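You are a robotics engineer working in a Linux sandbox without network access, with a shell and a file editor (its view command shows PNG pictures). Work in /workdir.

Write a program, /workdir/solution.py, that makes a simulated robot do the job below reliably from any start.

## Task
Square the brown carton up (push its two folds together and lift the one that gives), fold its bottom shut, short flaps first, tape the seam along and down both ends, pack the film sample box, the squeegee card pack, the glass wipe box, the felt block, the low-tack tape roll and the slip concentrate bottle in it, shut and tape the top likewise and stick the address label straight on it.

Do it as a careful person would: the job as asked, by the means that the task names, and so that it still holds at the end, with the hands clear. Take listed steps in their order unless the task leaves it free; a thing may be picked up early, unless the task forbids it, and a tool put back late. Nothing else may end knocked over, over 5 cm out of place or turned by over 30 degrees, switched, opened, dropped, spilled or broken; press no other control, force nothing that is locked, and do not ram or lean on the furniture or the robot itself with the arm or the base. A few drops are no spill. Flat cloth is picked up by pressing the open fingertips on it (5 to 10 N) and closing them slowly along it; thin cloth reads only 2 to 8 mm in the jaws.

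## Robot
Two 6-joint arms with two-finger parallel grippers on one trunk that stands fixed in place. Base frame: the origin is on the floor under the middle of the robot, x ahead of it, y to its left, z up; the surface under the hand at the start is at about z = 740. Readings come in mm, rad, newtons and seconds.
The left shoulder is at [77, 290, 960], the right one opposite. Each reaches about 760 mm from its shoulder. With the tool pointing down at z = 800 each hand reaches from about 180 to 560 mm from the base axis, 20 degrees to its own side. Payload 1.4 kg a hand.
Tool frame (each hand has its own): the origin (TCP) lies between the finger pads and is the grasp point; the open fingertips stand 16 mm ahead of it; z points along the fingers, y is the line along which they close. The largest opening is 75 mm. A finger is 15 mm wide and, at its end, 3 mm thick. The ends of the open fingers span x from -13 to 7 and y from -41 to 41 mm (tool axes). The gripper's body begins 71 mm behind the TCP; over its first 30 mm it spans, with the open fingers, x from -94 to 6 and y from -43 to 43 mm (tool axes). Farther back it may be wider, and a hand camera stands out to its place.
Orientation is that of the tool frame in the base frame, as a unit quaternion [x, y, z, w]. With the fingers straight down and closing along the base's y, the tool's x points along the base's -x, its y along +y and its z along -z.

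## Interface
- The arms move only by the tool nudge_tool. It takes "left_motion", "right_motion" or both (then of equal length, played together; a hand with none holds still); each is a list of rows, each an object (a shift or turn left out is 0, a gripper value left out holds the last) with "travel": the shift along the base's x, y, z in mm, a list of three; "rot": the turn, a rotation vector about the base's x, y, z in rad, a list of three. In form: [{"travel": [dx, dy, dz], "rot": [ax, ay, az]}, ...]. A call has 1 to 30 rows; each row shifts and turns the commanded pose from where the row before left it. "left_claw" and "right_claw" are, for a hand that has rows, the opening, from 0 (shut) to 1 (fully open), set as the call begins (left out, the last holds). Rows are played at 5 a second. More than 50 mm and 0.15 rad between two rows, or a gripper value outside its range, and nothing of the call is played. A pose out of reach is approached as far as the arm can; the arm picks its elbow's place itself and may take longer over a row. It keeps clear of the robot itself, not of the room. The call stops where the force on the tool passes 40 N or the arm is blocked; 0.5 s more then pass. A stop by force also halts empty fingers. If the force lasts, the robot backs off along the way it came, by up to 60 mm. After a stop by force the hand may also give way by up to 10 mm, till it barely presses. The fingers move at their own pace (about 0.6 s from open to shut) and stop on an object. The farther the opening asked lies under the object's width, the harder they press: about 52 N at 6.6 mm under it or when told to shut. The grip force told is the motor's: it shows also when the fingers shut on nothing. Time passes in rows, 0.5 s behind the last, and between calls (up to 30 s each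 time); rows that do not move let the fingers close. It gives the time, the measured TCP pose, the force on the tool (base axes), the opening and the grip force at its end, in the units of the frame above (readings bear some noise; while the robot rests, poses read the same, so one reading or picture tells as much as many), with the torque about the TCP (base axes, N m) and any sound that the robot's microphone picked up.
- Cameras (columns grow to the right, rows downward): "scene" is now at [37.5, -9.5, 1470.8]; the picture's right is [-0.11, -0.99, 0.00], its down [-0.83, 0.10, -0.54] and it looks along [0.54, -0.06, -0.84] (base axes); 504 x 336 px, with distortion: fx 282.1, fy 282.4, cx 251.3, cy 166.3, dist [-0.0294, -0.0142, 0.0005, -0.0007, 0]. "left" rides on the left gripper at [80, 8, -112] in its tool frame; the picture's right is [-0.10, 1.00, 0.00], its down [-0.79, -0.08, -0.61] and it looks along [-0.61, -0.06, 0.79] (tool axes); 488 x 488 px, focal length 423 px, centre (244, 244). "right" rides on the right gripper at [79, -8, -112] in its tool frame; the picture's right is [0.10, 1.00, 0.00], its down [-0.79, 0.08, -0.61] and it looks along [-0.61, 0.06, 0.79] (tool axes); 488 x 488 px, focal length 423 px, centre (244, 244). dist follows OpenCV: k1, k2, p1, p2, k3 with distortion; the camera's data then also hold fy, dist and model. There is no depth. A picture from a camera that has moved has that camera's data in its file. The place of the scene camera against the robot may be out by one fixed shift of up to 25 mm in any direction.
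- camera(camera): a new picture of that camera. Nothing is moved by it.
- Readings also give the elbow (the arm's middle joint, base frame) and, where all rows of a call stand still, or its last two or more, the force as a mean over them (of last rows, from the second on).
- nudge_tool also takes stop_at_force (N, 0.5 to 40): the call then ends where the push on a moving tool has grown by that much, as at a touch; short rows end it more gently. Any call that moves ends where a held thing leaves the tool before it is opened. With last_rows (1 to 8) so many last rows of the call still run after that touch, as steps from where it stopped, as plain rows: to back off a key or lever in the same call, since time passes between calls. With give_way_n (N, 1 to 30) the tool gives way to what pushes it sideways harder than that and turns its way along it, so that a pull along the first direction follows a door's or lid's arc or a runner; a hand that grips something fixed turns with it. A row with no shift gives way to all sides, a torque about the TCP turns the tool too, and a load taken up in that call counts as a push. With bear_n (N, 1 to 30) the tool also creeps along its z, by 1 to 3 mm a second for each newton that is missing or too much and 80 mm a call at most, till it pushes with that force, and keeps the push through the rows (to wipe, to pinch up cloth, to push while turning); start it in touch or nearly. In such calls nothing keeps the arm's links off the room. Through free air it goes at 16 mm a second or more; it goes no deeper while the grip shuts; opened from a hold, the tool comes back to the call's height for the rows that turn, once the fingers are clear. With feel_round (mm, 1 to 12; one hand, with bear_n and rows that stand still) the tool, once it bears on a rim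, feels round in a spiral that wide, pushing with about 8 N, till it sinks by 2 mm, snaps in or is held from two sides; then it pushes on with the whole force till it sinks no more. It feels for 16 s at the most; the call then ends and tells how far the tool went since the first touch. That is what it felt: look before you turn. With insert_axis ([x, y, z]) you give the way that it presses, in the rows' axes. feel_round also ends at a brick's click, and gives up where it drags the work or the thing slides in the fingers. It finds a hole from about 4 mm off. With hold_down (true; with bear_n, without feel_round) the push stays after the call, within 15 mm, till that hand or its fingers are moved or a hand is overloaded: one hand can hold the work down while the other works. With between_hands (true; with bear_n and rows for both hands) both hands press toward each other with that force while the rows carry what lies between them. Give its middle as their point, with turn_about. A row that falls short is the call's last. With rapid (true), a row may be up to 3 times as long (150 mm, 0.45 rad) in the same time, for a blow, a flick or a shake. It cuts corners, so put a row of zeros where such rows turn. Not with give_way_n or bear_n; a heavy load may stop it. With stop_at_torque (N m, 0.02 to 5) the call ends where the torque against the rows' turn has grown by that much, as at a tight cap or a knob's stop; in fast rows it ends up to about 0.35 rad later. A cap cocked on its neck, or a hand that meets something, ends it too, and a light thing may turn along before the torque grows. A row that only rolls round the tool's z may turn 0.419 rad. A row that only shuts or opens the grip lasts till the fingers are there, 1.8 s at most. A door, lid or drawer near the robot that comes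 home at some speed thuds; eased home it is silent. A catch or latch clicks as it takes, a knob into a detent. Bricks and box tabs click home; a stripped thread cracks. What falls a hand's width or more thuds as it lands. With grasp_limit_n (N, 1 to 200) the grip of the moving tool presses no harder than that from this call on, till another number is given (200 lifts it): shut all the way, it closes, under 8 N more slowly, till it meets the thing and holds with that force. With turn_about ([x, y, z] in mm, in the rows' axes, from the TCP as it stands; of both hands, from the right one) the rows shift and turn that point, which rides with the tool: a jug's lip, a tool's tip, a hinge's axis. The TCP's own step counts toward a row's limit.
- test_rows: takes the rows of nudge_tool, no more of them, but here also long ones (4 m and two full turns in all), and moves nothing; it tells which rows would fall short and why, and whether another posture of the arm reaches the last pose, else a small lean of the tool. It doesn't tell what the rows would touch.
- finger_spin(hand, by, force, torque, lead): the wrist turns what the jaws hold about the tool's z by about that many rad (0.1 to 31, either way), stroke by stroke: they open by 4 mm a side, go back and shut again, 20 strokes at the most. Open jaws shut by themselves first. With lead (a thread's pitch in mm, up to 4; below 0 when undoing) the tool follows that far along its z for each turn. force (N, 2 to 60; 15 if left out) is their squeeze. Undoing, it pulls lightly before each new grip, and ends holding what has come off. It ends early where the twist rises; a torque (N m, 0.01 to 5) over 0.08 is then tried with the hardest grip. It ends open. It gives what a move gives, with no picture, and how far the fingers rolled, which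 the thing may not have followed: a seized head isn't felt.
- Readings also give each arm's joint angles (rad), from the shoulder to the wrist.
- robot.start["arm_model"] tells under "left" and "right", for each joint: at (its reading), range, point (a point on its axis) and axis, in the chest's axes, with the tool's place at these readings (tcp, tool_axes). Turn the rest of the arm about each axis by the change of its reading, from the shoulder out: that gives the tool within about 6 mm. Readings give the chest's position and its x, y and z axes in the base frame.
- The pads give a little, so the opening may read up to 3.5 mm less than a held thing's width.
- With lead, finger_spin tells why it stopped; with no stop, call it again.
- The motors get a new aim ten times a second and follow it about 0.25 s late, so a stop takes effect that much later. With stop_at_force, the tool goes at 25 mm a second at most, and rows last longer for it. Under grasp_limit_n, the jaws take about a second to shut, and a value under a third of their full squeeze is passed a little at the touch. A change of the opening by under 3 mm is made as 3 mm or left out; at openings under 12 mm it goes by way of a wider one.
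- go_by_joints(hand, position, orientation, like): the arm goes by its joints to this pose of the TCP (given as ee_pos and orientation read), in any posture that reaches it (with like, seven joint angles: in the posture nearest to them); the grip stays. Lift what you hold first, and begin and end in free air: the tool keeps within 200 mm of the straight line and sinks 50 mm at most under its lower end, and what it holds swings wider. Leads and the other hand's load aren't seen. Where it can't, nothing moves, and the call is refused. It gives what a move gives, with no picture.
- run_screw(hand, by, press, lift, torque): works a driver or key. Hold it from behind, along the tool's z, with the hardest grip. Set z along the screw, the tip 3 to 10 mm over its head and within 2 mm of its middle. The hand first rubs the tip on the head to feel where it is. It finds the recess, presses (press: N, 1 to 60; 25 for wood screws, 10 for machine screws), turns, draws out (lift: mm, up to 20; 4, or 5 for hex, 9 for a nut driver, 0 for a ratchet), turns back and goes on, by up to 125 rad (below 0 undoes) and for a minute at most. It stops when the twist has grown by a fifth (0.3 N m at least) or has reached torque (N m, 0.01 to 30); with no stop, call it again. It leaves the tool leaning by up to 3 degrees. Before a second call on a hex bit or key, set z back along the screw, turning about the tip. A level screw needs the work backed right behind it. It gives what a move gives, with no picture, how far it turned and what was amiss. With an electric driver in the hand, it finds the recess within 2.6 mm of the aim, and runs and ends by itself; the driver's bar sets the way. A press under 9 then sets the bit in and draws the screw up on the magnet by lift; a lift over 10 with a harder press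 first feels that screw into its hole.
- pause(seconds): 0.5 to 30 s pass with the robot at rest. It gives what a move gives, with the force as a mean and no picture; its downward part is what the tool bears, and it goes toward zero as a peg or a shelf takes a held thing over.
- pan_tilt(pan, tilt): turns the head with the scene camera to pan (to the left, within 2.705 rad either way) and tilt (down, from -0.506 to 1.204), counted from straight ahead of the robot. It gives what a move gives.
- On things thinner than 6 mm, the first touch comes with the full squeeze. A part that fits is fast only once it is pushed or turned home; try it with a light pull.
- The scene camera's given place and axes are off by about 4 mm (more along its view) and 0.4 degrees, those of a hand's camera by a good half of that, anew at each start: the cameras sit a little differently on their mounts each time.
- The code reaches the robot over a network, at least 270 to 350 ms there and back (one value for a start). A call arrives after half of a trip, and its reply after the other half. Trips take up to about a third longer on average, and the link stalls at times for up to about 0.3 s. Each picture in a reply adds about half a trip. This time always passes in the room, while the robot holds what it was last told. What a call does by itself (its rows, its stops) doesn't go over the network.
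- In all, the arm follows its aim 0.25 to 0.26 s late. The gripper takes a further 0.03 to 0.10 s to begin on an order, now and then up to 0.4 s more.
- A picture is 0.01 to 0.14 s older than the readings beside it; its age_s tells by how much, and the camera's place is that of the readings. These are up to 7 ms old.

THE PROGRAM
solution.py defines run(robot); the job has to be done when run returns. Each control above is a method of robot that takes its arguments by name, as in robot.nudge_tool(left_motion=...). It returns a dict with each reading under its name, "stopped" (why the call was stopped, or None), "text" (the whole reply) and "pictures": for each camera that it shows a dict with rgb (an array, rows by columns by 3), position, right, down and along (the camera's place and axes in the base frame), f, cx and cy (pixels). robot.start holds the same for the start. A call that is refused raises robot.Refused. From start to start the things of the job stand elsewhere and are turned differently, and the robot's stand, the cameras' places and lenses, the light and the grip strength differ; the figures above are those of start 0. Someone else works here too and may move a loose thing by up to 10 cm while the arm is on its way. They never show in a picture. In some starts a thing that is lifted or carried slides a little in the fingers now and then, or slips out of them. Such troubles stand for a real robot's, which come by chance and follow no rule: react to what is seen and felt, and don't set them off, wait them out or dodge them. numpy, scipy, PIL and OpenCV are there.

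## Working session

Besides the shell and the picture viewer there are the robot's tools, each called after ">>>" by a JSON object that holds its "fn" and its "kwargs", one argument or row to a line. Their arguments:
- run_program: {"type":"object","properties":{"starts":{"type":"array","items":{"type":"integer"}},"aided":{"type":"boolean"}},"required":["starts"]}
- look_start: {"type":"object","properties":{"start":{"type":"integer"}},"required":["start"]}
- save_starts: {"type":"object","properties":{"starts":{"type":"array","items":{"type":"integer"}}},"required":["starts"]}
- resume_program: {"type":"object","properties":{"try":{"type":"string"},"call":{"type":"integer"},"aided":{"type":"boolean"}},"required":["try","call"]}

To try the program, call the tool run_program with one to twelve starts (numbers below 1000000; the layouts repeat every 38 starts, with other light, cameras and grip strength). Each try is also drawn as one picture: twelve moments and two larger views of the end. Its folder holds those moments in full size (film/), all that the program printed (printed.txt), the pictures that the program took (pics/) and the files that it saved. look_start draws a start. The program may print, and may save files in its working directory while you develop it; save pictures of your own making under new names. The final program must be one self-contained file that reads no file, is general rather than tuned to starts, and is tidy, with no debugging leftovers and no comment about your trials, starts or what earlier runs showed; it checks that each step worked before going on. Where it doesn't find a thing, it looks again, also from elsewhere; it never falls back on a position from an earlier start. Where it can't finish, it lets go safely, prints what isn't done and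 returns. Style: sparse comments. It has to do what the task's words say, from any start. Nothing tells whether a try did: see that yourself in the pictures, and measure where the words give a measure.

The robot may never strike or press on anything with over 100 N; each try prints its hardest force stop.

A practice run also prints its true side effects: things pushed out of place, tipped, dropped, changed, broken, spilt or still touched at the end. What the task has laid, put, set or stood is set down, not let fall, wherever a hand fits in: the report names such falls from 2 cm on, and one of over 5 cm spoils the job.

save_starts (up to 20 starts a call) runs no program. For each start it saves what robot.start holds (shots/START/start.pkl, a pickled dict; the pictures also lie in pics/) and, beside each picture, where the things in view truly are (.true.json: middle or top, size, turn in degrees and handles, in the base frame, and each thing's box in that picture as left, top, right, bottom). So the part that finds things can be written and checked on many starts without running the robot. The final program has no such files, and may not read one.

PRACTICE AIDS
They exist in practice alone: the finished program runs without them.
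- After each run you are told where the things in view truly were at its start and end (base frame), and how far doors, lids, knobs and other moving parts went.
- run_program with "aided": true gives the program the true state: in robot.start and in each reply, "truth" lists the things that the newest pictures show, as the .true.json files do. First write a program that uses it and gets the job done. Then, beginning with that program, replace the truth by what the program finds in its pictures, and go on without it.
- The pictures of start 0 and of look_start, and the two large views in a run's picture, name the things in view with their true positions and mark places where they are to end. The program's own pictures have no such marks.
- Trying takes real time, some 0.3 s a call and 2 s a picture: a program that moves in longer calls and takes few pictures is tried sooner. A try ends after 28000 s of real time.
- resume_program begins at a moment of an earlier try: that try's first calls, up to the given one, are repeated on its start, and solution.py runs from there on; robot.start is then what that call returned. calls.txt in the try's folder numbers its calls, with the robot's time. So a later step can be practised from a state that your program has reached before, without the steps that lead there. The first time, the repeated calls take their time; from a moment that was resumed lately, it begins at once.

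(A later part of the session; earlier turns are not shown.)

>>> {"fn": "run_program", "kwargs": {
  "starts": [70,72,73,74,75,76,83,130,117,103,106,97],
  "aided": true
}}

```text
start 70: the program ran to its end; ended at 1523 s after 731 calls; force stops 1, the hardest at 40 N; side effects: none; picture: runs/081_start70/film.png
truly, at the start (base frame, mm): brown carton middle [400.0, -12.0, 742.0], turned -115.0 degrees; film sample box middle [606.0, 255.0, 758.0], turned 52.0 degrees; brown carton inside top [360.0, 7.0, 818.0], turned -115.0 degrees; squeegee card pack middle [635.0, 101.0, 749.0], turned -69.0 degrees; glass wipe box middle [626.0, 404.0, 754.0], turned -137.0 degrees; felt block middle [465.0, 250.0, 752.0], turned 147.0 degrees; low-tack tape roll middle [339.0, 259.0, 749.0], turned -157.0 degrees; slip concentrate bottle middle [277.0, 340.0, 775.0], turned 97.0 degrees; address label middle [655.0, -279.0, 815.0], turned -83.0 degrees; red tape gun middle [402.0, -442.0, 769.0], turned 9.0 degrees; brown carton left bottom flap middle [338.0, 55.0, 748.0], turned to 0.0 degrees (shut 90.0, open 0.0); brown carton right top flap middle [400.0, -216.0, 744.0], turned to -0.0 degrees (shut 90.0, open 0.0); brown carton right wall middle [322.0, -180.0, 744.0], turned to 2.0 degrees (shut 90.0, open 0.0); brown carton front bottom flap middle [320.0, 25.0, 742.0], turned to 0.0 degrees (shut 90.0, open 0.0); brown carton back top flap middle [418.0, -186.0, 751.0], turned to 0.0 degrees (shut 90.0, open 0.0); brown carton left wall middle [415.0, 20.0, 748.0], turned to 2.0 degrees (shut 90.0, open 0.0)
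truly, at the end (base frame, mm): address label middle [402.0, -91.0, 845.0], turned -135.0 degrees; red tape gun middle [403.0, -442.0, 769.0], turned 8.0 degrees; brown carton back wall middle [360.0, -136.0, 792.0], turned to 90.5 degrees (shut 90.0, open 0.0); brown carton back top flap middle [386.0, -108.0, 843.0], turned to 90.1 degrees (shut 90.0, open 0.0)
truly, parts that move: brown carton left bottom flap turns from 90 (shut) to 0 (open) degrees: 0 at the start, -0.1 to 110.5 on the way, 89.7 at the end; brown carton right top flap turns from 90 (shut) to 0 (open) degrees: -0 at the start, -0.5 to 147.1 on the way, 89.9 at the end; brown carton right wall turns from 90 (shut) to 0 (open) degrees: 2 at the start, 2 to 93.9 on the way, 89.5 at the end; brown carton front bottom flap turns from 90 (shut) to 0 (open) degrees: 0 at the start, -0.1 to 90.3 on the way, 90 at the end; brown carton back top flap turns from 90 (shut) to 0 (open) degrees: 0 at the start, -0.5 to 90.3 on the way, 90.1 at the end; brown carton left wall turns from 90 (shut) to 0 (open) degrees: 2 at the start, 2 to 135 on the way, 89.5 at the end; brown carton back wall turns from 90 (shut) to 0 (open) degrees: 178 at the start, 45 to 178 on the way, 90.5 at the end; brown carton back bottom flap turns from 90 (shut) to 0 (open) degrees: 0 at the start, -17.9 to 90.4 on the way, 90 at the end
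TROUBLE 930s film sample box a thing slipped out of the left hand
left: []

start 72: the program ran to its end; ended at 1650 s after 718 calls; force stops 0; side effects: none; picture: runs/081_start72/film.png
truly, at the start (base frame, mm): brown carton middle [452.0, -58.0, 742.0], turned -95.0 degrees; film sample box middle [630.0, 263.0, 758.0], turned -154.0 degrees; brown carton inside top [407.0, -54.0, 818.0], turned -95.0 degrees; squeegee card pack middle [525.0, 151.0, 749.0], turned 10.0 degrees; glass wipe box middle [701.0, 104.0, 754.0], turned -76.0 degrees; felt block middle [360.0, 239.0, 752.0], turned -78.0 degrees; low-tack tape roll middle [394.0, 121.0, 749.0], turned 160.0 degrees; slip concentrate bottle middle [612.0, 125.0, 775.0], turned -8.0 degrees; brown carton back bottom flap middle [350.0, -199.0, 751.0], turned to 0.0 degrees (shut 90.0, open 0.0); brown carton front bottom flap middle [363.0, -50.0, 742.0], turned to 0.0 degrees (shut 90.0, open 0.0); brown carton left bottom flap middle [370.0, -15.0, 748.0], turned to 0.0 degrees (shut 90.0, open 0.0); brown carton back wall middle [439.0, -207.0, 751.0], turned to 178.0 degrees (shut 90.0, open 0.0); brown carton left wall middle [455.0, -23.0, 748.0], turned to 2.0 degrees (shut 90.0, open 0.0); brown carton back top flap middle [527.0, -215.0, 751.0], turned to 0.0 degrees (shut 90.0, open 0.0); brown carton front top flap middle [540.0, -65.0, 742.0], turned to 0.0 degrees (shut 90.0, open 0.0); brown carton left top flap middle [540.0, -30.0, 748.0], turned to 0.0 degrees (shut 90.0, open 0.0)
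truly, at the end (base frame, mm): brown carton middle [425.0, 100.0, 792.0], turned -38.0 degrees; film sample box middle [630.0, 263.0, 758.0], turned -154.0 degrees; brown carton inside top [377.0, 39.0, 748.0], turned -38.0 degrees; squeegee card pack middle [526.0, 325.0, 749.0], turned 3.0 degrees; glass wipe box middle [574.0, 86.0, 764.0], turned -76.0 degrees; felt block middle [360.0, 239.0, 752.0], turned -78.0 degrees; low-tack tape roll middle [505.0, 448.0, 749.0], turned -153.0 degrees; slip concentrate bottle middle [399.0, 349.0, 775.0], turned 18.0 degrees; address label middle [674.0, -404.0, 815.0], turned -62.0 degrees; red tape gun middle [487.0, -557.0, 769.0], turned 42.0 degrees; brown carton left top flap middle [290.0, 108.0, 877.0], turned to 0.9 degrees (shut 90.0, open 0.0); label feeder middle [696.0, -392.0, 777.0], turned -62.0 degrees; brown carton left wall middle [290.0, 109.0, 792.0], turned to 89.8 degrees (shut 90.0, open 0.0); brown carton front top flap middle [426.0, 101.0, 881.0], turned to -2.8 degrees (shut 90.0, open 0.0)
truly, parts that move: brown carton back bottom flap turns from 90 (shut) to 0 (open) degrees: 0 at the start, -16 to 90.4 on the way, 90.1 at the end; brown carton front bottom flap turns from 90 (shut) to 0 (open) degrees: 0 at the start, 0 to 90.7 on the way, 90.1 at the end; brown carton left bottom flap turns from 90 (shut) to 0 (open) degrees: 0 at the start, -1.1 to 98.5 on the way, 89.8 at the end; brown carton back wall turns from 90 (shut) to 0 (open) degrees: 178 at the start, 45 to 178 on the way, 90.2 at the end; brown carton left wall turns from 90 (shut) to 0 (open) degrees: 2 at the start, 2 to 135 on the way, 89.8 at the end; brown carton back top flap turns from 90 (shut) to 0 (open) degrees: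 0 at the start, 0 to 3.1 on the way, 1.2 at the end; brown carton front top flap turns from 90 (shut) to 0 (open) degrees: 0 at the start, -11.5 to 2.3 on the way, -2.8 at the end; brown carton left top flap turns from 90 (shut) to 0 (open) degrees: 0 at the start, 0 to 5.9 on the way, 0.9 at the end
TROUBLE 539s fold and tape the bottom the roller has left its track
TROUBLE 607s fold and tape the bottom the tape has not taken
TROUBLE 1048s glass wipe box the glass wipe box is nowhere to be seen
TROUBLE 1296s glass wipe box could not take the glass wipe box
TROUBLE 1447s glass wipe box the glass wipe box is nowhere to be seen
TROUBLE 1649s glass wipe box the glass wipe box is nowhere to be seen
FAILED after ['turn it over'] RuntimeError('too many')

start 73: the program ran to its end; ended at 958 s after 491 calls; force stops 0; side effects: none; picture: runs/081_start73/film.png
truly, at the start (base frame, mm): brown carton middle [412.0, -3.0, 742.0], turned -92.0 degrees; film sample box middle [594.0, -68.0, 758.0], turned 101.0 degrees; brown carton inside top [367.0, -1.0, 818.0], turned -92.0 degrees; squeegee card pack middle [254.0, 248.0, 749.0], turned -88.0 degrees; glass wipe box middle [428.0, 387.0, 754.0], turned -130.0 degrees; low-tack tape roll middle [389.0, 185.0, 749.0], turned 4.0 degrees; slip concentrate bottle middle [290.0, 144.0, 775.0], turned -101.0 degrees; address label middle [580.0, -335.0, 815.0], turned -90.0 degrees; red tape gun middle [419.0, -446.0, 769.0], turned 2.0 degrees; brown carton left bottom flap middle [328.0, 36.0, 748.0], turned to 0.0 degrees (shut 90.0, open 0.0); brown carton left wall middle [413.0, 32.0, 748.0], turned to 2.0 degrees (shut 90.0, open 0.0); brown carton front bottom flap middle [323.0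, 1.0, 742.0], turned to 0.0 degrees (shut 90.0, open 0.0); brown carton left top flap middle [498.0, 29.0, 748.0], turned to 0.0 degrees (shut 90.0, open 0.0); brown carton right bottom flap middle [320.0, -184.0, 744.0], turned to -0.0 degrees (shut 90.0, open 0.0); brown carton right wall middle [405.0, -188.0, 744.0], turned to 2.0 degrees (shut 90.0, open 0.0); brown carton front top flap middle [501.0, -6.0, 742.0], turned to 0.0 degrees (shut 90.0, open 0.0)
truly, at the end (base frame, mm): brown carton middle [425.0, -197.0, 934.0], turned -96.0 degrees; film sample box middle [356.0, 450.0, 758.0], turned -122.0 degrees; squeegee card pack middle [502.0, 483.0, 749.0], turned 23.0 degrees; glass wipe box middle [428.0, 387.0, 754.0], turned -130.0 degrees; felt block middle [578.0, 338.0, 752.0], turned 133.0 degrees; low-tack tape roll middle [530.0, 207.0, 749.0], turned 13.0 degrees; slip concentrate bottle middle [347.0, 296.0, 775.0], turned -65.0 degrees; address label middle [580.0, -335.0, 815.0], turned -90.0 degrees; brown carton right top flap middle [374.0, -304.0, 826.0], turned to -0.0 degrees (shut 90.0, open 0.0); brown carton right wall middle [448.0, -312.0, 866.0], turned to 90.0 degrees (shut 90.0, open 0.0); red tape gun middle [405.0, -490.0, 769.0], turned 33.0 degrees; brown carton front top flap middle [347.0, -189.0, 892.0], turned to 1.3 degrees (shut 90.0, open 0.0); brown carton front bottom flap middle [487.0, -204.0, 923.0], turned to 90.0 degrees (shut 90.0, open 0.0); brown carton back top flap middle [417.0, -196.0, 758.0], turned to 2.4 degrees (shut 90.0, open 0.0); brown carton back wall middle [496.0, -205.0, 798.0], turned to 90.0 degrees (shut 90.0, open 0.0)
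truly, parts that move: brown carton left bottom flap turns from 90 (shut) to 0 (open) degrees: 0 at the start, -0.1 to 109.6 on the way, 89.7 at the end; brown carton left wall turns from 90 (shut) to 0 (open) degrees: 2 at the start, 2 to 135 on the way, 90 at the end; brown carton front bottom flap turns from 90 (shut) to 0 (open) degrees: 0 at the start, 0 to 90.8 on the way, 90 at the end; brown carton left top flap turns from 90 (shut) to 0 (open) degrees: 0 at the start, 0 to 1.7 on the way, 0.8 at the end; brown carton right bottom flap turns from 90 (shut) to 0 (open) degrees: -0 at the start, -0.4 to 157.8 on the way, 95.6 at the end; brown carton right wall turns from 90 (shut) to 0 (open) degrees: 2 at the start, 2 to 93.2 on the way, 90 at the end; brown carton front top flap turns from 90 (shut) to 0 (open) degrees: 0 at the start, -1.2 to 2.1 on the way, 1.3 at the end; brown carton back bottom flap turns from 90 (shut) to 0 (open) degrees: 0 at the start, -18.3 to 90.3 on the way, 89.7 at the end
TROUBLE 839s turn it over could not stand the carton up
TROUBLE 934s turn it over lost sight of the carton
TROUBLE 944s turn it over lost sight of the carton
TROUBLE 954s turn it over lost sight of the carton
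FAILED after ['fold and tape the bottom'] RuntimeError('too many')

start 74: the program ran to its end; ended at 1654 s after 855 calls; force stops 0; side effects: none; picture: runs/081_start74/film.png
truly, at the start (base frame, mm): brown carton middle [445.0, 85.0, 742.0], turned -90.0 degrees; film sample box middle [647.0, 355.0, 758.0], turned 48.0 degrees; brown carton inside top [400.0, 85.0, 818.0], turned -90.0 degrees; squeegee card pack middle [452.0, 498.0, 749.0], turned -167.0 degrees; glass wipe box middle [652.0, 49.0, 754.0], turned 52.0 degrees; felt block middle [634.0, 173.0, 752.0], turned 45.0 degrees; low-tack tape roll middle [338.0, 387.0, 749.0], turned 123.0 degrees; slip concentrate bottle middle [537.0, 343.0, 775.0], turned -60.0 degrees; brown carton back bottom flap middle [356.0, -65.0, 751.0], turned to 0.0 degrees (shut 90.0, open 0.0); brown carton left bottom flap middle [360.0, 120.0, 748.0], turned to 0.0 degrees (shut 90.0, open 0.0); brown carton front bottom flap middle [356.0, 85.0, 742.0], turned to 0.0 degrees (shut 90.0, open 0.0); brown carton back wall middle [445.0, -65.0, 751.0], turned to 178.0 degrees (shut 90.0, open 0.0); brown carton left wall middle [445.0, 120.0, 748.0], turned to 2.0 degrees (shut 90.0, open 0.0); brown carton back top flap middle [534.0, -65.0, 751.0], turned to 0.0 degrees (shut 90.0, open 0.0); brown carton left top flap middle [530.0, 120.0, 748.0], turned to 0.0 degrees (shut 90.0, open 0.0); brown carton front top flap middle [534.0, 85.0, 742.0], turned to 0.0 degrees (shut 90.0, open 0.0)
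truly, at the end (base frame, mm): brown carton middle [468.0, 63.0, 792.0], turned -18.0 degrees; address label middle [441.0, -38.0, 846.0], turned -108.0 degrees; red tape gun middle [470.0, -346.0, 769.0], turned 1.0 degrees
truly, parts that move: brown carton back bottom flap turns from 90 (shut) to 0 (open) degrees: 0 at the start, -16.9 to 90.4 on the way, 90 at the end; brown carton left bottom flap turns from 90 (shut) to 0 (open) degrees: 0 at the start, -1.1 to 99.5 on the way, 89.7 at the end; brown carton front bottom flap turns from 90 (shut) to 0 (open) degrees: 0 at the start, 0 to 90.6 on the way, 90 at the end; brown carton back wall turns from 90 (shut) to 0 (open) degrees: 178 at the start, 45 to 178 on the way, 92.1 at the end; brown carton left wall turns from 90 (shut) to 0 (open) degrees: 2 at the start, 2 to 135 on the way, 87.9 at the end; brown carton back top flap turns from 90 (shut) to 0 (open) degrees: 0 at the start, -0.1 to 90.3 on the way, 90 at the end; brown carton left top flap turns from 90 (shut) to 0 (open) degrees: 0 at the start, -1.4 to 106.4 on the way, 89.7 at the end; brown carton front top flap turns from 90 (shut) to 0 (open) degrees: 0 at the start, -13.7 to 90.1 on the way, 90 at the end
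left: []

start 75: the program ran to its end; ended at 1551 s after 739 calls; force stops 0; side effects: none; picture: runs/081_start75/film.png
truly, at the start (base frame, mm): brown carton middle [437.0, -88.0, 742.0], turned -119.0 degrees; film sample box middle [518.0, 99.0, 758.0], turned 15.0 degrees; brown carton inside top [398.0, -66.0, 818.0], turned -119.0 degrees; squeegee card pack middle [639.0, 229.0, 749.0], turned 61.0 degrees; glass wipe box middle [327.0, 260.0, 754.0], turned -162.0 degrees; felt block middle [286.0, 91.0, 752.0], turned 51.0 degrees; low-tack tape roll middle [449.0, 305.0, 749.0], turned 93.0 degrees; slip concentrate bottle middle [390.0, 120.0, 775.0], turned 106.0 degrees; brown carton back bottom flap middle [288.0, -176.0, 751.0], turned to 0.0 degrees (shut 90.0, open 0.0); brown carton left bottom flap middle [380.0, -16.0, 748.0], turned to 0.0 degrees (shut 90.0, open 0.0); brown carton front bottom flap middle [359.0, -45.0, 742.0], turned to 0.0 degrees (shut 90.0, open 0.0); brown carton back wall middle [365.0, -219.0, 751.0], turned to 178.0 degrees (shut 90.0, open 0.0); brown carton left wall middle [454.0, -57.0, 748.0], turned to 2.0 degrees (shut 90.0, open 0.0); brown carton back top flap middle [443.0, -262.0, 751.0], turned to 0.0 degrees (shut 90.0, open 0.0); brown carton front top flap middle [515.0, -130.0, 742.0], turned to 0.0 degrees (shut 90.0, open 0.0); brown carton left top flap middle [529.0, -98.0, 748.0], turned to 0.0 degrees (shut 90.0, open 0.0)
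truly, at the end (base frame, mm): address label middle [407.0, -96.0, 845.0], turned -133.0 degrees; red tape gun middle [451.0, -483.0, 769.0], turned -25.0 degrees; brown carton back wall middle [372.0, -138.0, 792.0], turned to 92.0 degrees (shut 90.0, open 0.0); brown carton back top flap middle [396.0, -109.0, 843.0], turned to 90.1 degrees (shut 90.0, open 0.0)
truly, parts that move: brown carton back bottom flap turns from 90 (shut) to 0 (open) degrees: 0 at the start, -17.4 to 90.3 on the way, 90 at the end; brown carton left bottom flap turns from 90 (shut) to 0 (open) degrees: 0 at the start, -0.5 to 96.5 on the way, 89.7 at the end; brown carton front bottom flap turns from 90 (shut) to 0 (open) degrees: 0 at the start, -0.1 to 90.5 on the way, 90 at the end; brown carton back wall turns from 90 (shut) to 0 (open) degrees: 178 at the start, 45 to 178 on the way, 92 at the end; brown carton left wall turns from 90 (shut) to 0 (open) degrees: 2 at the start, 2 to 135 on the way, 88 at the end; brown carton back top flap turns from 90 (shut) to 0 (open) degrees: 0 at the start, 0 to 90.3 on the way, 90.1 at the end; brown carton front top flap turns from 90 (shut) to 0 (open) degrees: 0 at the start, -14.9 to 90.3 on the way, 90.2 at the end; brown carton left top flap turns from 90 (shut) to 0 (open) degrees: 0 at the start, -0.8 to 107.1 on the way, 89.9 at the end
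left: []

start 76: the program ran to its end; ended at 1745 s after 907 calls; force stops 0; side effects: none; picture: runs/081_start76/film.png
truly, at the start (base frame, mm): brown carton middle [445.0, -115.0, 742.0], turned -90.0 degrees; film sample box middle [670.0, 211.0, 758.0], turned -158.0 degrees; brown carton inside top [400.0, -115.0, 818.0], turned -90.0 degrees; squeegee card pack middle [492.0, 97.0, 749.0], turned -65.0 degrees; glass wipe box middle [366.0, 216.0, 754.0], turned -145.0 degrees; felt block middle [645.0, -32.0, 752.0], turned -114.0 degrees; low-tack tape roll middle [477.0, 298.0, 749.0], turned -98.0 degrees; slip concentrate bottle middle [394.0, 91.0, 775.0], turned 23.0 degrees; brown carton left bottom flap middle [360.0, -80.0, 748.0], turned to 0.0 degrees (shut 90.0, open 0.0); brown carton front bottom flap middle [356.0, -115.0, 742.0], turned to 0.0 degrees (shut 90.0, open 0.0); brown carton back bottom flap middle [356.0, -265.0, 751.0], turned to 0.0 degrees (shut 90.0, open 0.0); brown carton left wall middle [445.0, -80.0, 748.0], turned to 2.0 degrees (shut 90.0, open 0.0); brown carton back wall middle [445.0, -265.0, 751.0], turned to 178.0 degrees (shut 90.0, open 0.0); brown carton left top flap middle [530.0, -80.0, 748.0], turned to 0.0 degrees (shut 90.0, open 0.0); brown carton front top flap middle [534.0, -115.0, 742.0], turned to 0.0 degrees (shut 90.0, open 0.0); brown carton back top flap middle [534.0, -265.0, 751.0], turned to 0.0 degrees (shut 90.0, open 0.0)
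truly, at the end (base frame, mm): brown carton middle [455.0, -25.0, 792.0], turned -38.0 degrees; address label middle [396.0, -111.0, 845.0], turned -128.0 degrees; red tape gun middle [470.0, -545.0, 769.0], turned 2.0 degrees; brown carton back wall middle [363.0, -148.0, 792.0], turned to 91.9 degrees (shut 90.0, open 0.0); brown carton back top flap middle [387.0, -118.0, 843.0], turned to 90.1 degrees (shut 90.0, open 0.0)
truly, parts that move: brown carton left bottom flap turns from 90 (shut) to 0 (open) degrees: 0 at the start, -1.1 to 107.5 on the way, 89.7 at the end; brown carton front bottom flap turns from 90 (shut) to 0 (open) degrees: 0 at the start, 0 to 91 on the way, 90 at the end; brown carton back bottom flap turns from 90 (shut) to 0 (open) degrees: 0 at the start, -16.1 to 90.4 on the way, 90 at the end; brown carton left wall turns from 90 (shut) to 0 (open) degrees: 2 at the start, 2 to 135 on the way, 88.1 at the end; brown carton back wall turns from 90 (shut) to 0 (open) degrees: 178 at the start, 45 to 178 on the way, 91.9 at the end; brown carton left top flap turns from 90 (shut) to 0 (open) degrees: 0 at the start, 0 to 104.3 on the way, 89.9 at the end; brown carton front top flap turns from 90 (shut) to 0 (open) degrees: 0 at the start, -14.8 to 90.3 on the way, 90.2 at the end; brown carton back top flap turns from 90 (shut) to 0 (open) degrees: 0 at the start, -0.2 to 90.3 on the way, 90.1 at the end
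TROUBLE 1086s felt block could not take the felt block
left: []

start 83: the program ran to its end; ended at 1687 s after 830 calls; force stops 0; side effects: none; picture: runs/081_start83/film.png
truly, at the start (base frame, mm): brown carton middle [345.0, -115.0, 742.0], turned -90.0 degrees; film sample box middle [547.0, -60.0, 758.0], turned 67.0 degrees; brown carton inside top [300.0, -115.0, 818.0], turned -90.0 degrees; squeegee card pack middle [472.0, 118.0, 749.0], turned -122.0 degrees; glass wipe box middle [488.0, 256.0, 754.0], turned 115.0 degrees; felt block middle [412.0, 291.0, 752.0], turned -76.0 degrees; low-tack tape roll middle [578.0, 72.0, 749.0], turned -121.0 degrees; slip concentrate bottle middle [252.0, 143.0, 775.0], turned 88.0 degrees; address label middle [530.0, -435.0, 815.0], turned -90.0 degrees; brown carton left wall middle [345.0, -80.0, 748.0], turned to 2.0 degrees (shut 90.0, open 0.0); brown carton left bottom flap middle [260.0, -80.0, 748.0], turned to 0.0 degrees (shut 90.0, open 0.0); brown carton front bottom flap middle [256.0, -115.0, 742.0], turned to 0.0 degrees (shut 90.0, open 0.0); brown carton back wall middle [345.0, -265.0, 751.0], turned to 178.0 degrees (shut 90.0, open 0.0); brown carton back bottom flap middle [256.0, -265.0, 751.0], turned to 0.0 degrees (shut 90.0, open 0.0); brown carton left top flap middle [430.0, -80.0, 748.0], turned to 0.0 degrees (shut 90.0, open 0.0); brown carton front top flap middle [434.0, -115.0, 742.0], turned to 0.0 degrees (shut 90.0, open 0.0)
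truly, at the end (base frame, mm): address label middle [420.0, -102.0, 845.0], turned -133.0 degrees; red tape gun middle [383.0, -555.0, 769.0], turned 1.0 degrees; label feeder middle [556.0, -435.0, 777.0], turned -90.0 degrees; brown carton back wall middle [384.0, -140.0, 792.0], turned to 91.2 degrees (shut 90.0, open 0.0); brown carton back top flap middle [408.0, -111.0, 843.0], turned to 90.2 degrees (shut 90.0, open 0.0)
truly, parts that move: brown carton left wall turns from 90 (shut) to 0 (open) degrees: 2 at the start, 2 to 135 on the way, 88.8 at the end; brown carton left bottom flap turns from 90 (shut) to 0 (open) degrees: 0 at the start, -0.7 to 108.4 on the way, 89.7 at the end; brown carton front bottom flap turns from 90 (shut) to 0 (open) degrees: 0 at the start, -0.1 to 90.9 on the way, 90 at the end; brown carton back wall turns from 90 (shut) to 0 (open) degrees: 178 at the start, 45 to 178 on the way, 91.2 at the end; brown carton back bottom flap turns from 90 (shut) to 0 (open) degrees: 0 at the start, -18.3 to 90.4 on the way, 90 at the end; brown carton left top flap turns from 90 (shut) to 0 (open) degrees: 0 at the start, -0.3 to 122.8 on the way, 89.9 at the end; brown carton front top flap turns from 90 (shut) to 0 (open) degrees: 0 at the start, -15.1 to 90.3 on the way, 90.2 at the end; brown carton back top flap turns from 90 (shut) to 0 (open) degrees: 0 at the start, -0.4 to 90.3 on the way, 90.2 at the end
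TROUBLE 997s film sample box a thing slipped out of the left hand
left: []

start 130: the program ran to its end; ended at 2000 s after 1023 calls; force stops 0; side effects: kit label is still touched; picture: runs/081_start130/film.png
truly, at the start (base frame, mm): brown carton middle [474.0, -123.0, 742.0], turned -81.0 degrees; film sample box middle [720.0, 128.0, 758.0], turned 99.0 degrees; brown carton inside top [430.0, -131.0, 818.0], turned -81.0 degrees; squeegee card pack middle [642.0, 306.0, 749.0], turned 59.0 degrees; glass wipe box middle [584.0, 155.0, 754.0], turned -64.0 degrees; felt block middle [614.0, 61.0, 752.0], turned 5.0 degrees; low-tack tape roll middle [456.0, 206.0, 749.0], turned 44.0 degrees; slip concentrate bottle middle [510.0, 68.0, 775.0], turned 109.0 degrees; brown carton front bottom flap middle [386.0, -138.0, 742.0], turned to 0.0 degrees (shut 90.0, open 0.0); brown carton back bottom flap middle [410.0, -286.0, 751.0], turned to 0.0 degrees (shut 90.0, open 0.0); brown carton left bottom flap middle [384.0, -103.0, 748.0], turned to 0.0 degrees (shut 90.0, open 0.0); brown carton back wall middle [498.0, -271.0, 751.0], turned to 178.0 degrees (shut 90.0, open 0.0); brown carton left wall middle [468.0, -89.0, 748.0], turned to 2.0 degrees (shut 90.0, open 0.0); brown carton front top flap middle [561.0, -109.0, 742.0], turned to 0.0 degrees (shut 90.0, open 0.0); brown carton back top flap middle [585.0, -257.0, 751.0], turned to 0.0 degrees (shut 90.0, open 0.0); brown carton left top flap middle [552.0, -75.0, 748.0], turned to 0.0 degrees (shut 90.0, open 0.0)
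truly, at the end (base frame, mm): brown carton middle [536.0, 0.0, 792.0], turned -30.0 degrees; film sample box middle [458.0, -79.0, 765.0], turned -30.0 degrees; brown carton inside top [499.0, -67.0, 748.0], turned -30.0 degrees; squeegee card pack middle [496.0, -39.0, 755.0], turned -31.0 degrees; glass wipe box middle [576.0, -77.0, 761.0], turned -36.0 degrees; felt block middle [482.0, -92.0, 795.0], turned -30.0 degrees; low-tack tape roll middle [548.0, -133.0, 757.0], turned 107.0 degrees; slip concentrate bottle middle [516.0, -55.0, 798.0], turned 29.0 degrees; address label middle [511.0, -107.0, 902.0], turned -120.0 degrees; brown carton back top flap middle [480.0, -101.0, 843.0], turned to 90.1 degrees (shut 90.0, open 0.0); brown carton left top flap middle [435.0, -31.0, 839.0], turned to 90.0 degrees (shut 90.0, open 0.0); brown carton front top flap middle [518.0, -33.0, 843.0], turned to 90.3 degrees (shut 90.0, open 0.0); brown carton right top flap middle [563.0, -103.0, 839.0], turned to 90.0 degrees (shut 90.0, open 0.0); brown carton back wall middle [461.0, -134.0, 792.0], turned to 90.3 degrees (shut 90.0, open 0.0); brown carton left wall middle [401.0, -12.0, 792.0], turned to 89.7 degrees (shut 90.0, open 0.0); brown carton right wall middle [596.0, -122.0, 792.0], turned to 89.7 degrees (shut 90.0, open 0.0)
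truly, parts that move: brown carton front bottom flap turns from 90 (shut) to 0 (open) degrees: 0 at the start, -0.3 to 90.7 on the way, 90 at the end; brown carton back bottom flap turns from 90 (shut) to 0 (open) degrees: 0 at the start, -7.8 to 90.3 on the way, 90 at the end; brown carton left bottom flap turns from 90 (shut) to 0 (open) degrees: 0 at the start, -1.2 to 100 on the way, 89.7 at the end; brown carton back wall turns from 90 (shut) to 0 (open) degrees: 178 at the start, 45 to 178 on the way, 90.3 at the end; brown carton left wall turns from 90 (shut) to 0 (open) degrees: 2 at the start, 2 to 135 on the way, 89.7 at the end; brown carton front top flap turns from 90 (shut) to 0 (open) degrees: 0 at the start, -14.4 to 90.3 on the way, 90.3 at the end; brown carton back top flap turns from 90 (shut) to 0 (open) degrees: 0 at the start, -3.6 to 91.1 on the way, 90.1 at the end; brown carton left top flap turns from 90 (shut) to 0 (open) degrees: 0 at the start, -0.5 to 103.7 on the way, 90 at the end
TROUBLE 876s turn it over found no way to move the carton
TROUBLE 884s turn it over found no way to move the carton
TROUBLE 1944s address label found no way to look from close by
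TROUBLE 1963s address label found no way to look from close by
TROUBLE 1982s address label found no way to look from close by
TROUBLE 2000s address label found no way to look from close by
FAILED after ['put the tape gun back'] RuntimeError('too many')

start 117: the program ran to its end; ended at 1788 s after 879 calls; force stops 0; side effects: kit label is still touched; picture: runs/081_start117/film.png
truly, at the start (base frame, mm): film sample box middle [553.0, 242.0, 758.0], turned 75.0 degrees; brown carton inside top [449.0, 1.0, 818.0], turned -96.0 degrees; squeegee card pack middle [699.0, 427.0, 749.0], turned 20.0 degrees; glass wipe box middle [424.0, 176.0, 754.0], turned -72.0 degrees; felt block middle [541.0, 425.0, 752.0], turned 23.0 degrees; low-tack tape roll middle [647.0, 230.0, 749.0], turned 164.0 degrees; slip concentrate bottle middle [445.0, 307.0, 775.0], turned -88.0 degrees; address label middle [784.0, -308.0, 815.0], turned -99.0 degrees; brown carton back bottom flap middle [389.0, -144.0, 751.0], turned to 0.0 degrees (shut 90.0, open 0.0); brown carton front bottom flap middle [405.0, 5.0, 742.0], turned to 0.0 degrees (shut 90.0, open 0.0); brown carton left bottom flap middle [412.0, 40.0, 748.0], turned to 0.0 degrees (shut 90.0, open 0.0); brown carton back wall middle [478.0, -153.0, 751.0], turned to 178.0 degrees (shut 90.0, open 0.0); brown carton left wall middle [497.0, 31.0, 748.0], turned to 2.0 degrees (shut 90.0, open 0.0); brown carton back top flap middle [566.0, -162.0, 751.0], turned to 0.0 degrees (shut 90.0, open 0.0); brown carton front top flap middle [582.0, -13.0, 742.0], turned to 0.0 degrees (shut 90.0, open 0.0); brown carton left top flap middle [581.0, 22.0, 748.0], turned to 0.0 degrees (shut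 90.0, open 0.0)
truly, at the end (base frame, mm): brown carton middle [535.0, -5.0, 792.0], turned -30.0 degrees; film sample box middle [460.0, -85.0, 765.0], turned -29.0 degrees; brown carton inside top [497.0, -71.0, 748.0], turned -30.0 degrees; squeegee card pack middle [498.0, -49.0, 755.0], turned -29.0 degrees; glass wipe box middle [575.0, -78.0, 761.0], turned -32.0 degrees; felt block middle [485.0, -96.0, 795.0], turned -29.0 degrees; low-tack tape roll middle [550.0, -140.0, 757.0], turned 41.0 degrees; slip concentrate bottle middle [520.0, -60.0, 798.0], turned -119.0 degrees; address label middle [511.0, -112.0, 904.0], turned -120.0 degrees; brown carton back top flap middle [479.0, -105.0, 843.0], turned to 89.9 degrees (shut 90.0, open 0.0); brown carton front top flap middle [516.0, -38.0, 843.0], turned to 90.3 degrees (shut 90.0, open 0.0); brown carton left top flap middle [433.0, -35.0, 839.0], turned to 89.9 degrees (shut 90.0, open 0.0); brown carton right top flap middle [561.0, -108.0, 839.0], turned to 90.0 degrees (shut 90.0, open 0.0); brown carton back wall middle [460.0, -139.0, 792.0], turned to 90.5 degrees (shut 90.0, open 0.0); brown carton left wall middle [400.0, -16.0, 792.0], turned to 89.5 degrees (shut 90.0, open 0.0); brown carton right wall middle [594.0, -127.0, 792.0], turned to 89.5 degrees (shut 90.0, open 0.0)
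truly, parts that move: brown carton back bottom flap turns from 90 (shut) to 0 (open) degrees: 0 at the start, -12.8 to 90.4 on the way, 90 at the end; brown carton front bottom flap turns from 90 (shut) to 0 (open) degrees: 0 at the start, 0 to 90.7 on the way, 90 at the end; brown carton left bottom flap turns from 90 (shut) to 0 (open) degrees: 0 at the start, 0 to 99.7 on the way, 89.7 at the end; brown carton back wall turns from 90 (shut) to 0 (open) degrees: 178 at the start, 45 to 178 on the way, 90.5 at the end; brown carton left wall turns from 90 (shut) to 0 (open) degrees: 2 at the start, 2 to 135 on the way, 89.5 at the end; brown carton back top flap turns from 90 (shut) to 0 (open) degrees: 0 at the start, -0.1 to 91 on the way, 89.9 at the end; brown carton front top flap turns from 90 (shut) to 0 (open) degrees: 0 at the start, -14.7 to 90.3 on the way, 90.3 at the end; brown carton left top flap turns from 90 (shut) to 0 (open) degrees: 0 at the start, 0 to 100.1 on the way, 89.9 at the end
TROUBLE 676s turn it over found no way to move the carton
TROUBLE 684s turn it over found no way to move the carton
TROUBLE 735s turn it over an arm was stopped on its way: stopped in row 10 (left hand): the arm was blocked (hand on
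TROUBLE 1729s address label found no way to look from close by
TROUBLE 1749s address label found no way to look from close by
TROUBLE 1768s address label found no way to look from close by
TROUBLE 1788s address label found no way to look from close by
FAILED after ['put the tape gun back'] RuntimeError('too many')

start 103: the program ran to its end; ended at 1600 s after 812 calls; force stops 0; side effects: none; picture: runs/081_start103/film.png
truly, at the start (base frame, mm): brown carton middle [478.0, -53.0, 742.0], turned -112.0 degrees; film sample box middle [667.0, -156.0, 758.0], turned -82.0 degrees; brown carton inside top [437.0, -37.0, 818.0], turned -112.0 degrees; squeegee card pack middle [535.0, 194.0, 749.0], turned -171.0 degrees; glass wipe box middle [365.0, 360.0, 754.0], turned -178.0 degrees; felt block middle [388.0, 183.0, 752.0], turned 146.0 degrees; low-tack tape roll middle [686.0, 46.0, 749.0], turned 58.0 degrees; slip concentrate bottle middle [658.0, 147.0, 775.0], turned 112.0 degrees; address label middle [647.0, -418.0, 815.0], turned -92.0 degrees; brown carton back bottom flap middle [340.0, -159.0, 751.0], turned to 0.0 degrees (shut 90.0, open 0.0); brown carton back wall middle [422.0, -192.0, 751.0], turned to 178.0 degrees (shut 90.0, open 0.0); brown carton left bottom flap middle [412.0, 11.0, 748.0], turned to 0.0 degrees (shut 90.0, open 0.0); brown carton front bottom flap middle [396.0, -20.0, 742.0], turned to 0.0 degrees (shut 90.0, open 0.0); brown carton back top flap middle [505.0, -226.0, 751.0], turned to 0.0 degrees (shut 90.0, open 0.0); brown carton left wall middle [491.0, -21.0, 748.0], turned to 2.0 degrees (shut 90.0, open 0.0); brown carton front top flap middle [561.0, -86.0, 742.0], turned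 to 0.0 degrees (shut 90.0, open 0.0)
truly, at the end (base frame, mm): brown carton middle [473.0, -17.0, 792.0], turned -41.0 degrees; address label middle [405.0, -99.0, 845.0], turned -131.0 degrees; red tape gun middle [456.0, -459.0, 769.0], turned -11.0 degrees; brown carton back wall middle [376.0, -135.0, 792.0], turned to 91.4 degrees (shut 90.0, open 0.0); brown carton back top flap middle [401.0, -107.0, 843.0], turned to 90.2 degrees (shut 90.0, open 0.0)
truly, parts that move: brown carton back bottom flap turns from 90 (shut) to 0 (open) degrees: 0 at the start, -11.9 to 90.3 on the way, 90 at the end; brown carton back wall turns from 90 (shut) to 0 (open) degrees: 178 at the start, 45 to 178 on the way, 91.4 at the end; brown carton left bottom flap turns from 90 (shut) to 0 (open) degrees: 0 at the start, -0.8 to 103.4 on the way, 89.7 at the end; brown carton front bottom flap turns from 90 (shut) to 0 (open) degrees: 0 at the start, 0 to 90.8 on the way, 90 at the end; brown carton back top flap turns from 90 (shut) to 0 (open) degrees: 0 at the start, -0.5 to 90.3 on the way, 90.2 at the end; brown carton left wall turns from 90 (shut) to 0 (open) degrees: 2 at the start, 2 to 135 on the way, 88.6 at the end; brown carton front top flap turns from 90 (shut) to 0 (open) degrees: 0 at the start, -14.7 to 90.3 on the way, 90.2 at the end; brown carton left top flap turns from 90 (shut) to 0 (open) degrees: 0 at the start, -0.3 to 112.8 on the way, 89.9 at the end
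left: []

start 106: the program ran to its end; ended at 1509 s after 740 calls; force stops 0; side effects: none; picture: runs/081_start106/film.png
truly, at the start (base frame, mm): brown carton middle [510.0, -124.0, 742.0], turned -96.0 degrees; film sample box middle [680.0, 161.0, 758.0], turned 86.0 degrees; brown carton inside top [466.0, -119.0, 818.0], turned -96.0 degrees; squeegee card pack middle [448.0, 340.0, 749.0], turned 97.0 degrees; glass wipe box middle [494.0, 111.0, 754.0], turned 159.0 degrees; felt block middle [356.0, 194.0, 752.0], turned 102.0 degrees; slip concentrate bottle middle [355.0, 92.0, 775.0], turned -163.0 degrees; brown carton front bottom flap middle [422.0, -115.0, 742.0], turned to 0.0 degrees (shut 90.0, open 0.0); brown carton left bottom flap middle [429.0, -80.0, 748.0], turned to 0.0 degrees (shut 90.0, open 0.0); brown carton back bottom flap middle [407.0, -264.0, 751.0], turned to 0.0 degrees (shut 90.0, open 0.0); brown carton left wall middle [514.0, -89.0, 748.0], turned to 2.0 degrees (shut 90.0, open 0.0); brown carton back wall middle [496.0, -273.0, 751.0], turned to 178.0 degrees (shut 90.0, open 0.0); brown carton left top flap middle [598.0, -97.0, 748.0], turned to 0.0 degrees (shut 90.0, open 0.0); brown carton front top flap middle [599.0, -132.0, 742.0], turned to 0.0 degrees (shut 90.0, open 0.0); brown carton back top flap middle [584.0, -281.0, 751.0], turned to 0.0 degrees (shut 90.0, open 0.0)
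truly, at the end (base frame, mm): brown carton middle [502.0, -5.0, 792.0], turned -28.0 degrees; address label middle [452.0, -98.0, 845.0], turned -117.0 degrees; red tape gun middle [519.0, -496.0, 769.0], turned 2.0 degrees
truly, parts that move: brown carton front bottom flap turns from 90 (shut) to 0 (open) degrees: 0 at the start, 0 to 90.6 on the way, 90 at the end; brown carton left bottom flap turns from 90 (shut) to 0 (open) degrees: 0 at the start, -0.7 to 98.5 on the way, 89.7 at the end; brown carton back bottom flap turns from 90 (shut) to 0 (open) degrees: 0 at the start, -15.7 to 90.4 on the way, 90 at the end; brown carton left wall turns from 90 (shut) to 0 (open) degrees: 2 at the start, 2 to 135 on the way, 88.3 at the end; brown carton back wall turns from 90 (shut) to 0 (open) degrees: 178 at the start, 45 to 178 on the way, 91.7 at the end; brown carton left top flap turns from 90 (shut) to 0 (open) degrees: 0 at the start, -0.4 to 95.3 on the way, 89.9 at the end; brown carton front top flap turns from 90 (shut) to 0 (open) degrees: 0 at the start, -15.1 to 90.3 on the way, 90.2 at the end; brown carton back top flap turns from 90 (shut) to 0 (open) degrees: 0 at the start, -0.1 to 90.3 on the way, 90 at the end
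left: []

start 97: the program ran to its end; ended at 1913 s after 899 calls; force stops 0; side effects: none; picture: runs/081_start97/film.png
truly, at the start (base frame, mm): film sample box middle [598.0, 140.0, 758.0], turned -120.0 degrees; brown carton inside top [490.0, -111.0, 818.0], turned -168.0 degrees; squeegee card pack middle [452.0, 136.0, 749.0], turned -89.0 degrees; glass wipe box middle [261.0, 34.0, 754.0], turned 126.0 degrees; felt block middle [456.0, 44.0, 752.0], turned -171.0 degrees; low-tack tape roll middle [261.0, 155.0, 749.0], turned 1.0 degrees; slip concentrate bottle middle [419.0, 270.0, 775.0], turned -59.0 degrees; address label middle [580.0, -385.0, 815.0], turned -90.0 degrees; brown carton back wall middle [353.0, -186.0, 751.0], turned to 178.0 degrees (shut 90.0, open 0.0); brown carton back bottom flap middle [334.0, -100.0, 751.0], turned to 0.0 degrees (shut 90.0, open 0.0); brown carton right top flap middle [336.0, -277.0, 744.0], turned to -0.0 degrees (shut 90.0, open 0.0); brown carton back top flap middle [372.0, -273.0, 751.0], turned to 0.0 degrees (shut 90.0, open 0.0); brown carton front bottom flap middle [480.0, -68.0, 742.0], turned to 0.0 degrees (shut 90.0, open 0.0); brown carton left wall middle [533.0, -147.0, 748.0], turned to 2.0 degrees (shut 90.0, open 0.0); brown carton front top flap middle [518.0, -241.0, 742.0], turned to 0.0 degrees (shut 90.0, open 0.0); brown carton left bottom flap middle [515.0, -64.0, 748.0], turned to 0.0 degrees (shut 90.0, open 0.0)
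truly, at the end (base frame, mm): brown carton middle [470.0, -28.0, 792.0], turned -42.0 degrees; address label middle [405.0, -112.0, 845.0], turned -133.0 degrees; red tape gun middle [418.0, -495.0, 769.0], turned 1.0 degrees; brown carton back wall middle [369.0, -145.0, 792.0], turned to 91.2 degrees (shut 90.0, open 0.0); brown carton back top flap middle [395.0, -116.0, 843.0], turned to 90.2 degrees (shut 90.0, open 0.0)
truly, parts that move: brown carton back wall turns from 90 (shut) to 0 (open) degrees: 178 at the start, 45 to 178 on the way, 91.2 at the end; brown carton back bottom flap turns from 90 (shut) to 0 (open) degrees: 0 at the start, -16.9 to 90.4 on the way, 90 at the end; brown carton right top flap turns from 90 (shut) to 0 (open) degrees: -0 at the start, -1.3 to 147.3 on the way, 89.9 at the end; brown carton back top flap turns from 90 (shut) to 0 (open) degrees: 0 at the start, -0.3 to 90.3 on the way, 90.2 at the end; brown carton front bottom flap turns from 90 (shut) to 0 (open) degrees: 0 at the start, -0.2 to 90.7 on the way, 90 at the end; brown carton left wall turns from 90 (shut) to 0 (open) degrees: 2 at the start, 2 to 135 on the way, 88.8 at the end; brown carton front top flap turns from 90 (shut) to 0 (open) degrees: 0 at the start, -15.4 to 90.3 on the way, 90.2 at the end; brown carton left bottom flap turns from 90 (shut) to 0 (open) degrees: 0 at the start, -0.6 to 98.4 on the way, 89.7 at the end
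TROUBLE 1417s fold and tape the top the roller has left its track
TROUBLE 1561s fold and tape the top the roller has left its track
TROUBLE 1819s address label found no way to look from close by
left: []
```

```bash
cd /workdir && cat src/ORDER && wc -l src/*.py && ls runs | tail -15 && cat exp/full.py | head -50
```

```text
src/geom.py src/cam.py src/see.py src/room.py src/bot.py src/shapes.py src/fold.py src/square.py src/tape.py src/turn.py src/pack.py src/label.py src/find.py src/sight.py src/plan.py src/job.py
    29 src/base0.py
   336 src/bot.py
    89 src/cam.py
   226 src/dev.py
   182 src/find.py
   252 src/fold.py
   143 src/geom.py
   193 src/job.py
   165 src/label.py
     5 src/main.py
   344 src/pack.py
   122 src/plan.py
   139 src/room.py
   186 src/see.py
    81 src/shapes.py
   318 src/sight.py
   170 src/square.py
   298 src/tape.py
    89 src/turn.py
  3367 total
079_start79
079_start92
080_start62
081_start103
081_start106
081_start117
081_start130
081_start70
081_start72
081_start73
081_start74
081_start75
081_start76
081_start83
081_start97
UNTIL=None
def run(robot):
    j=DevJob(robot); j.until=getattr(robot,'until',None) if j.fake else UNTIL
    if j.done: patch(j)
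    try:
        left=j.work()
        if not j.fake: builtins.print('left:',left[:2]); after(j)
    except Exception as e:
        if j.fake: raise
        builtins.print('FAILED after', j.done[-1:], repr(e)[:100])
```

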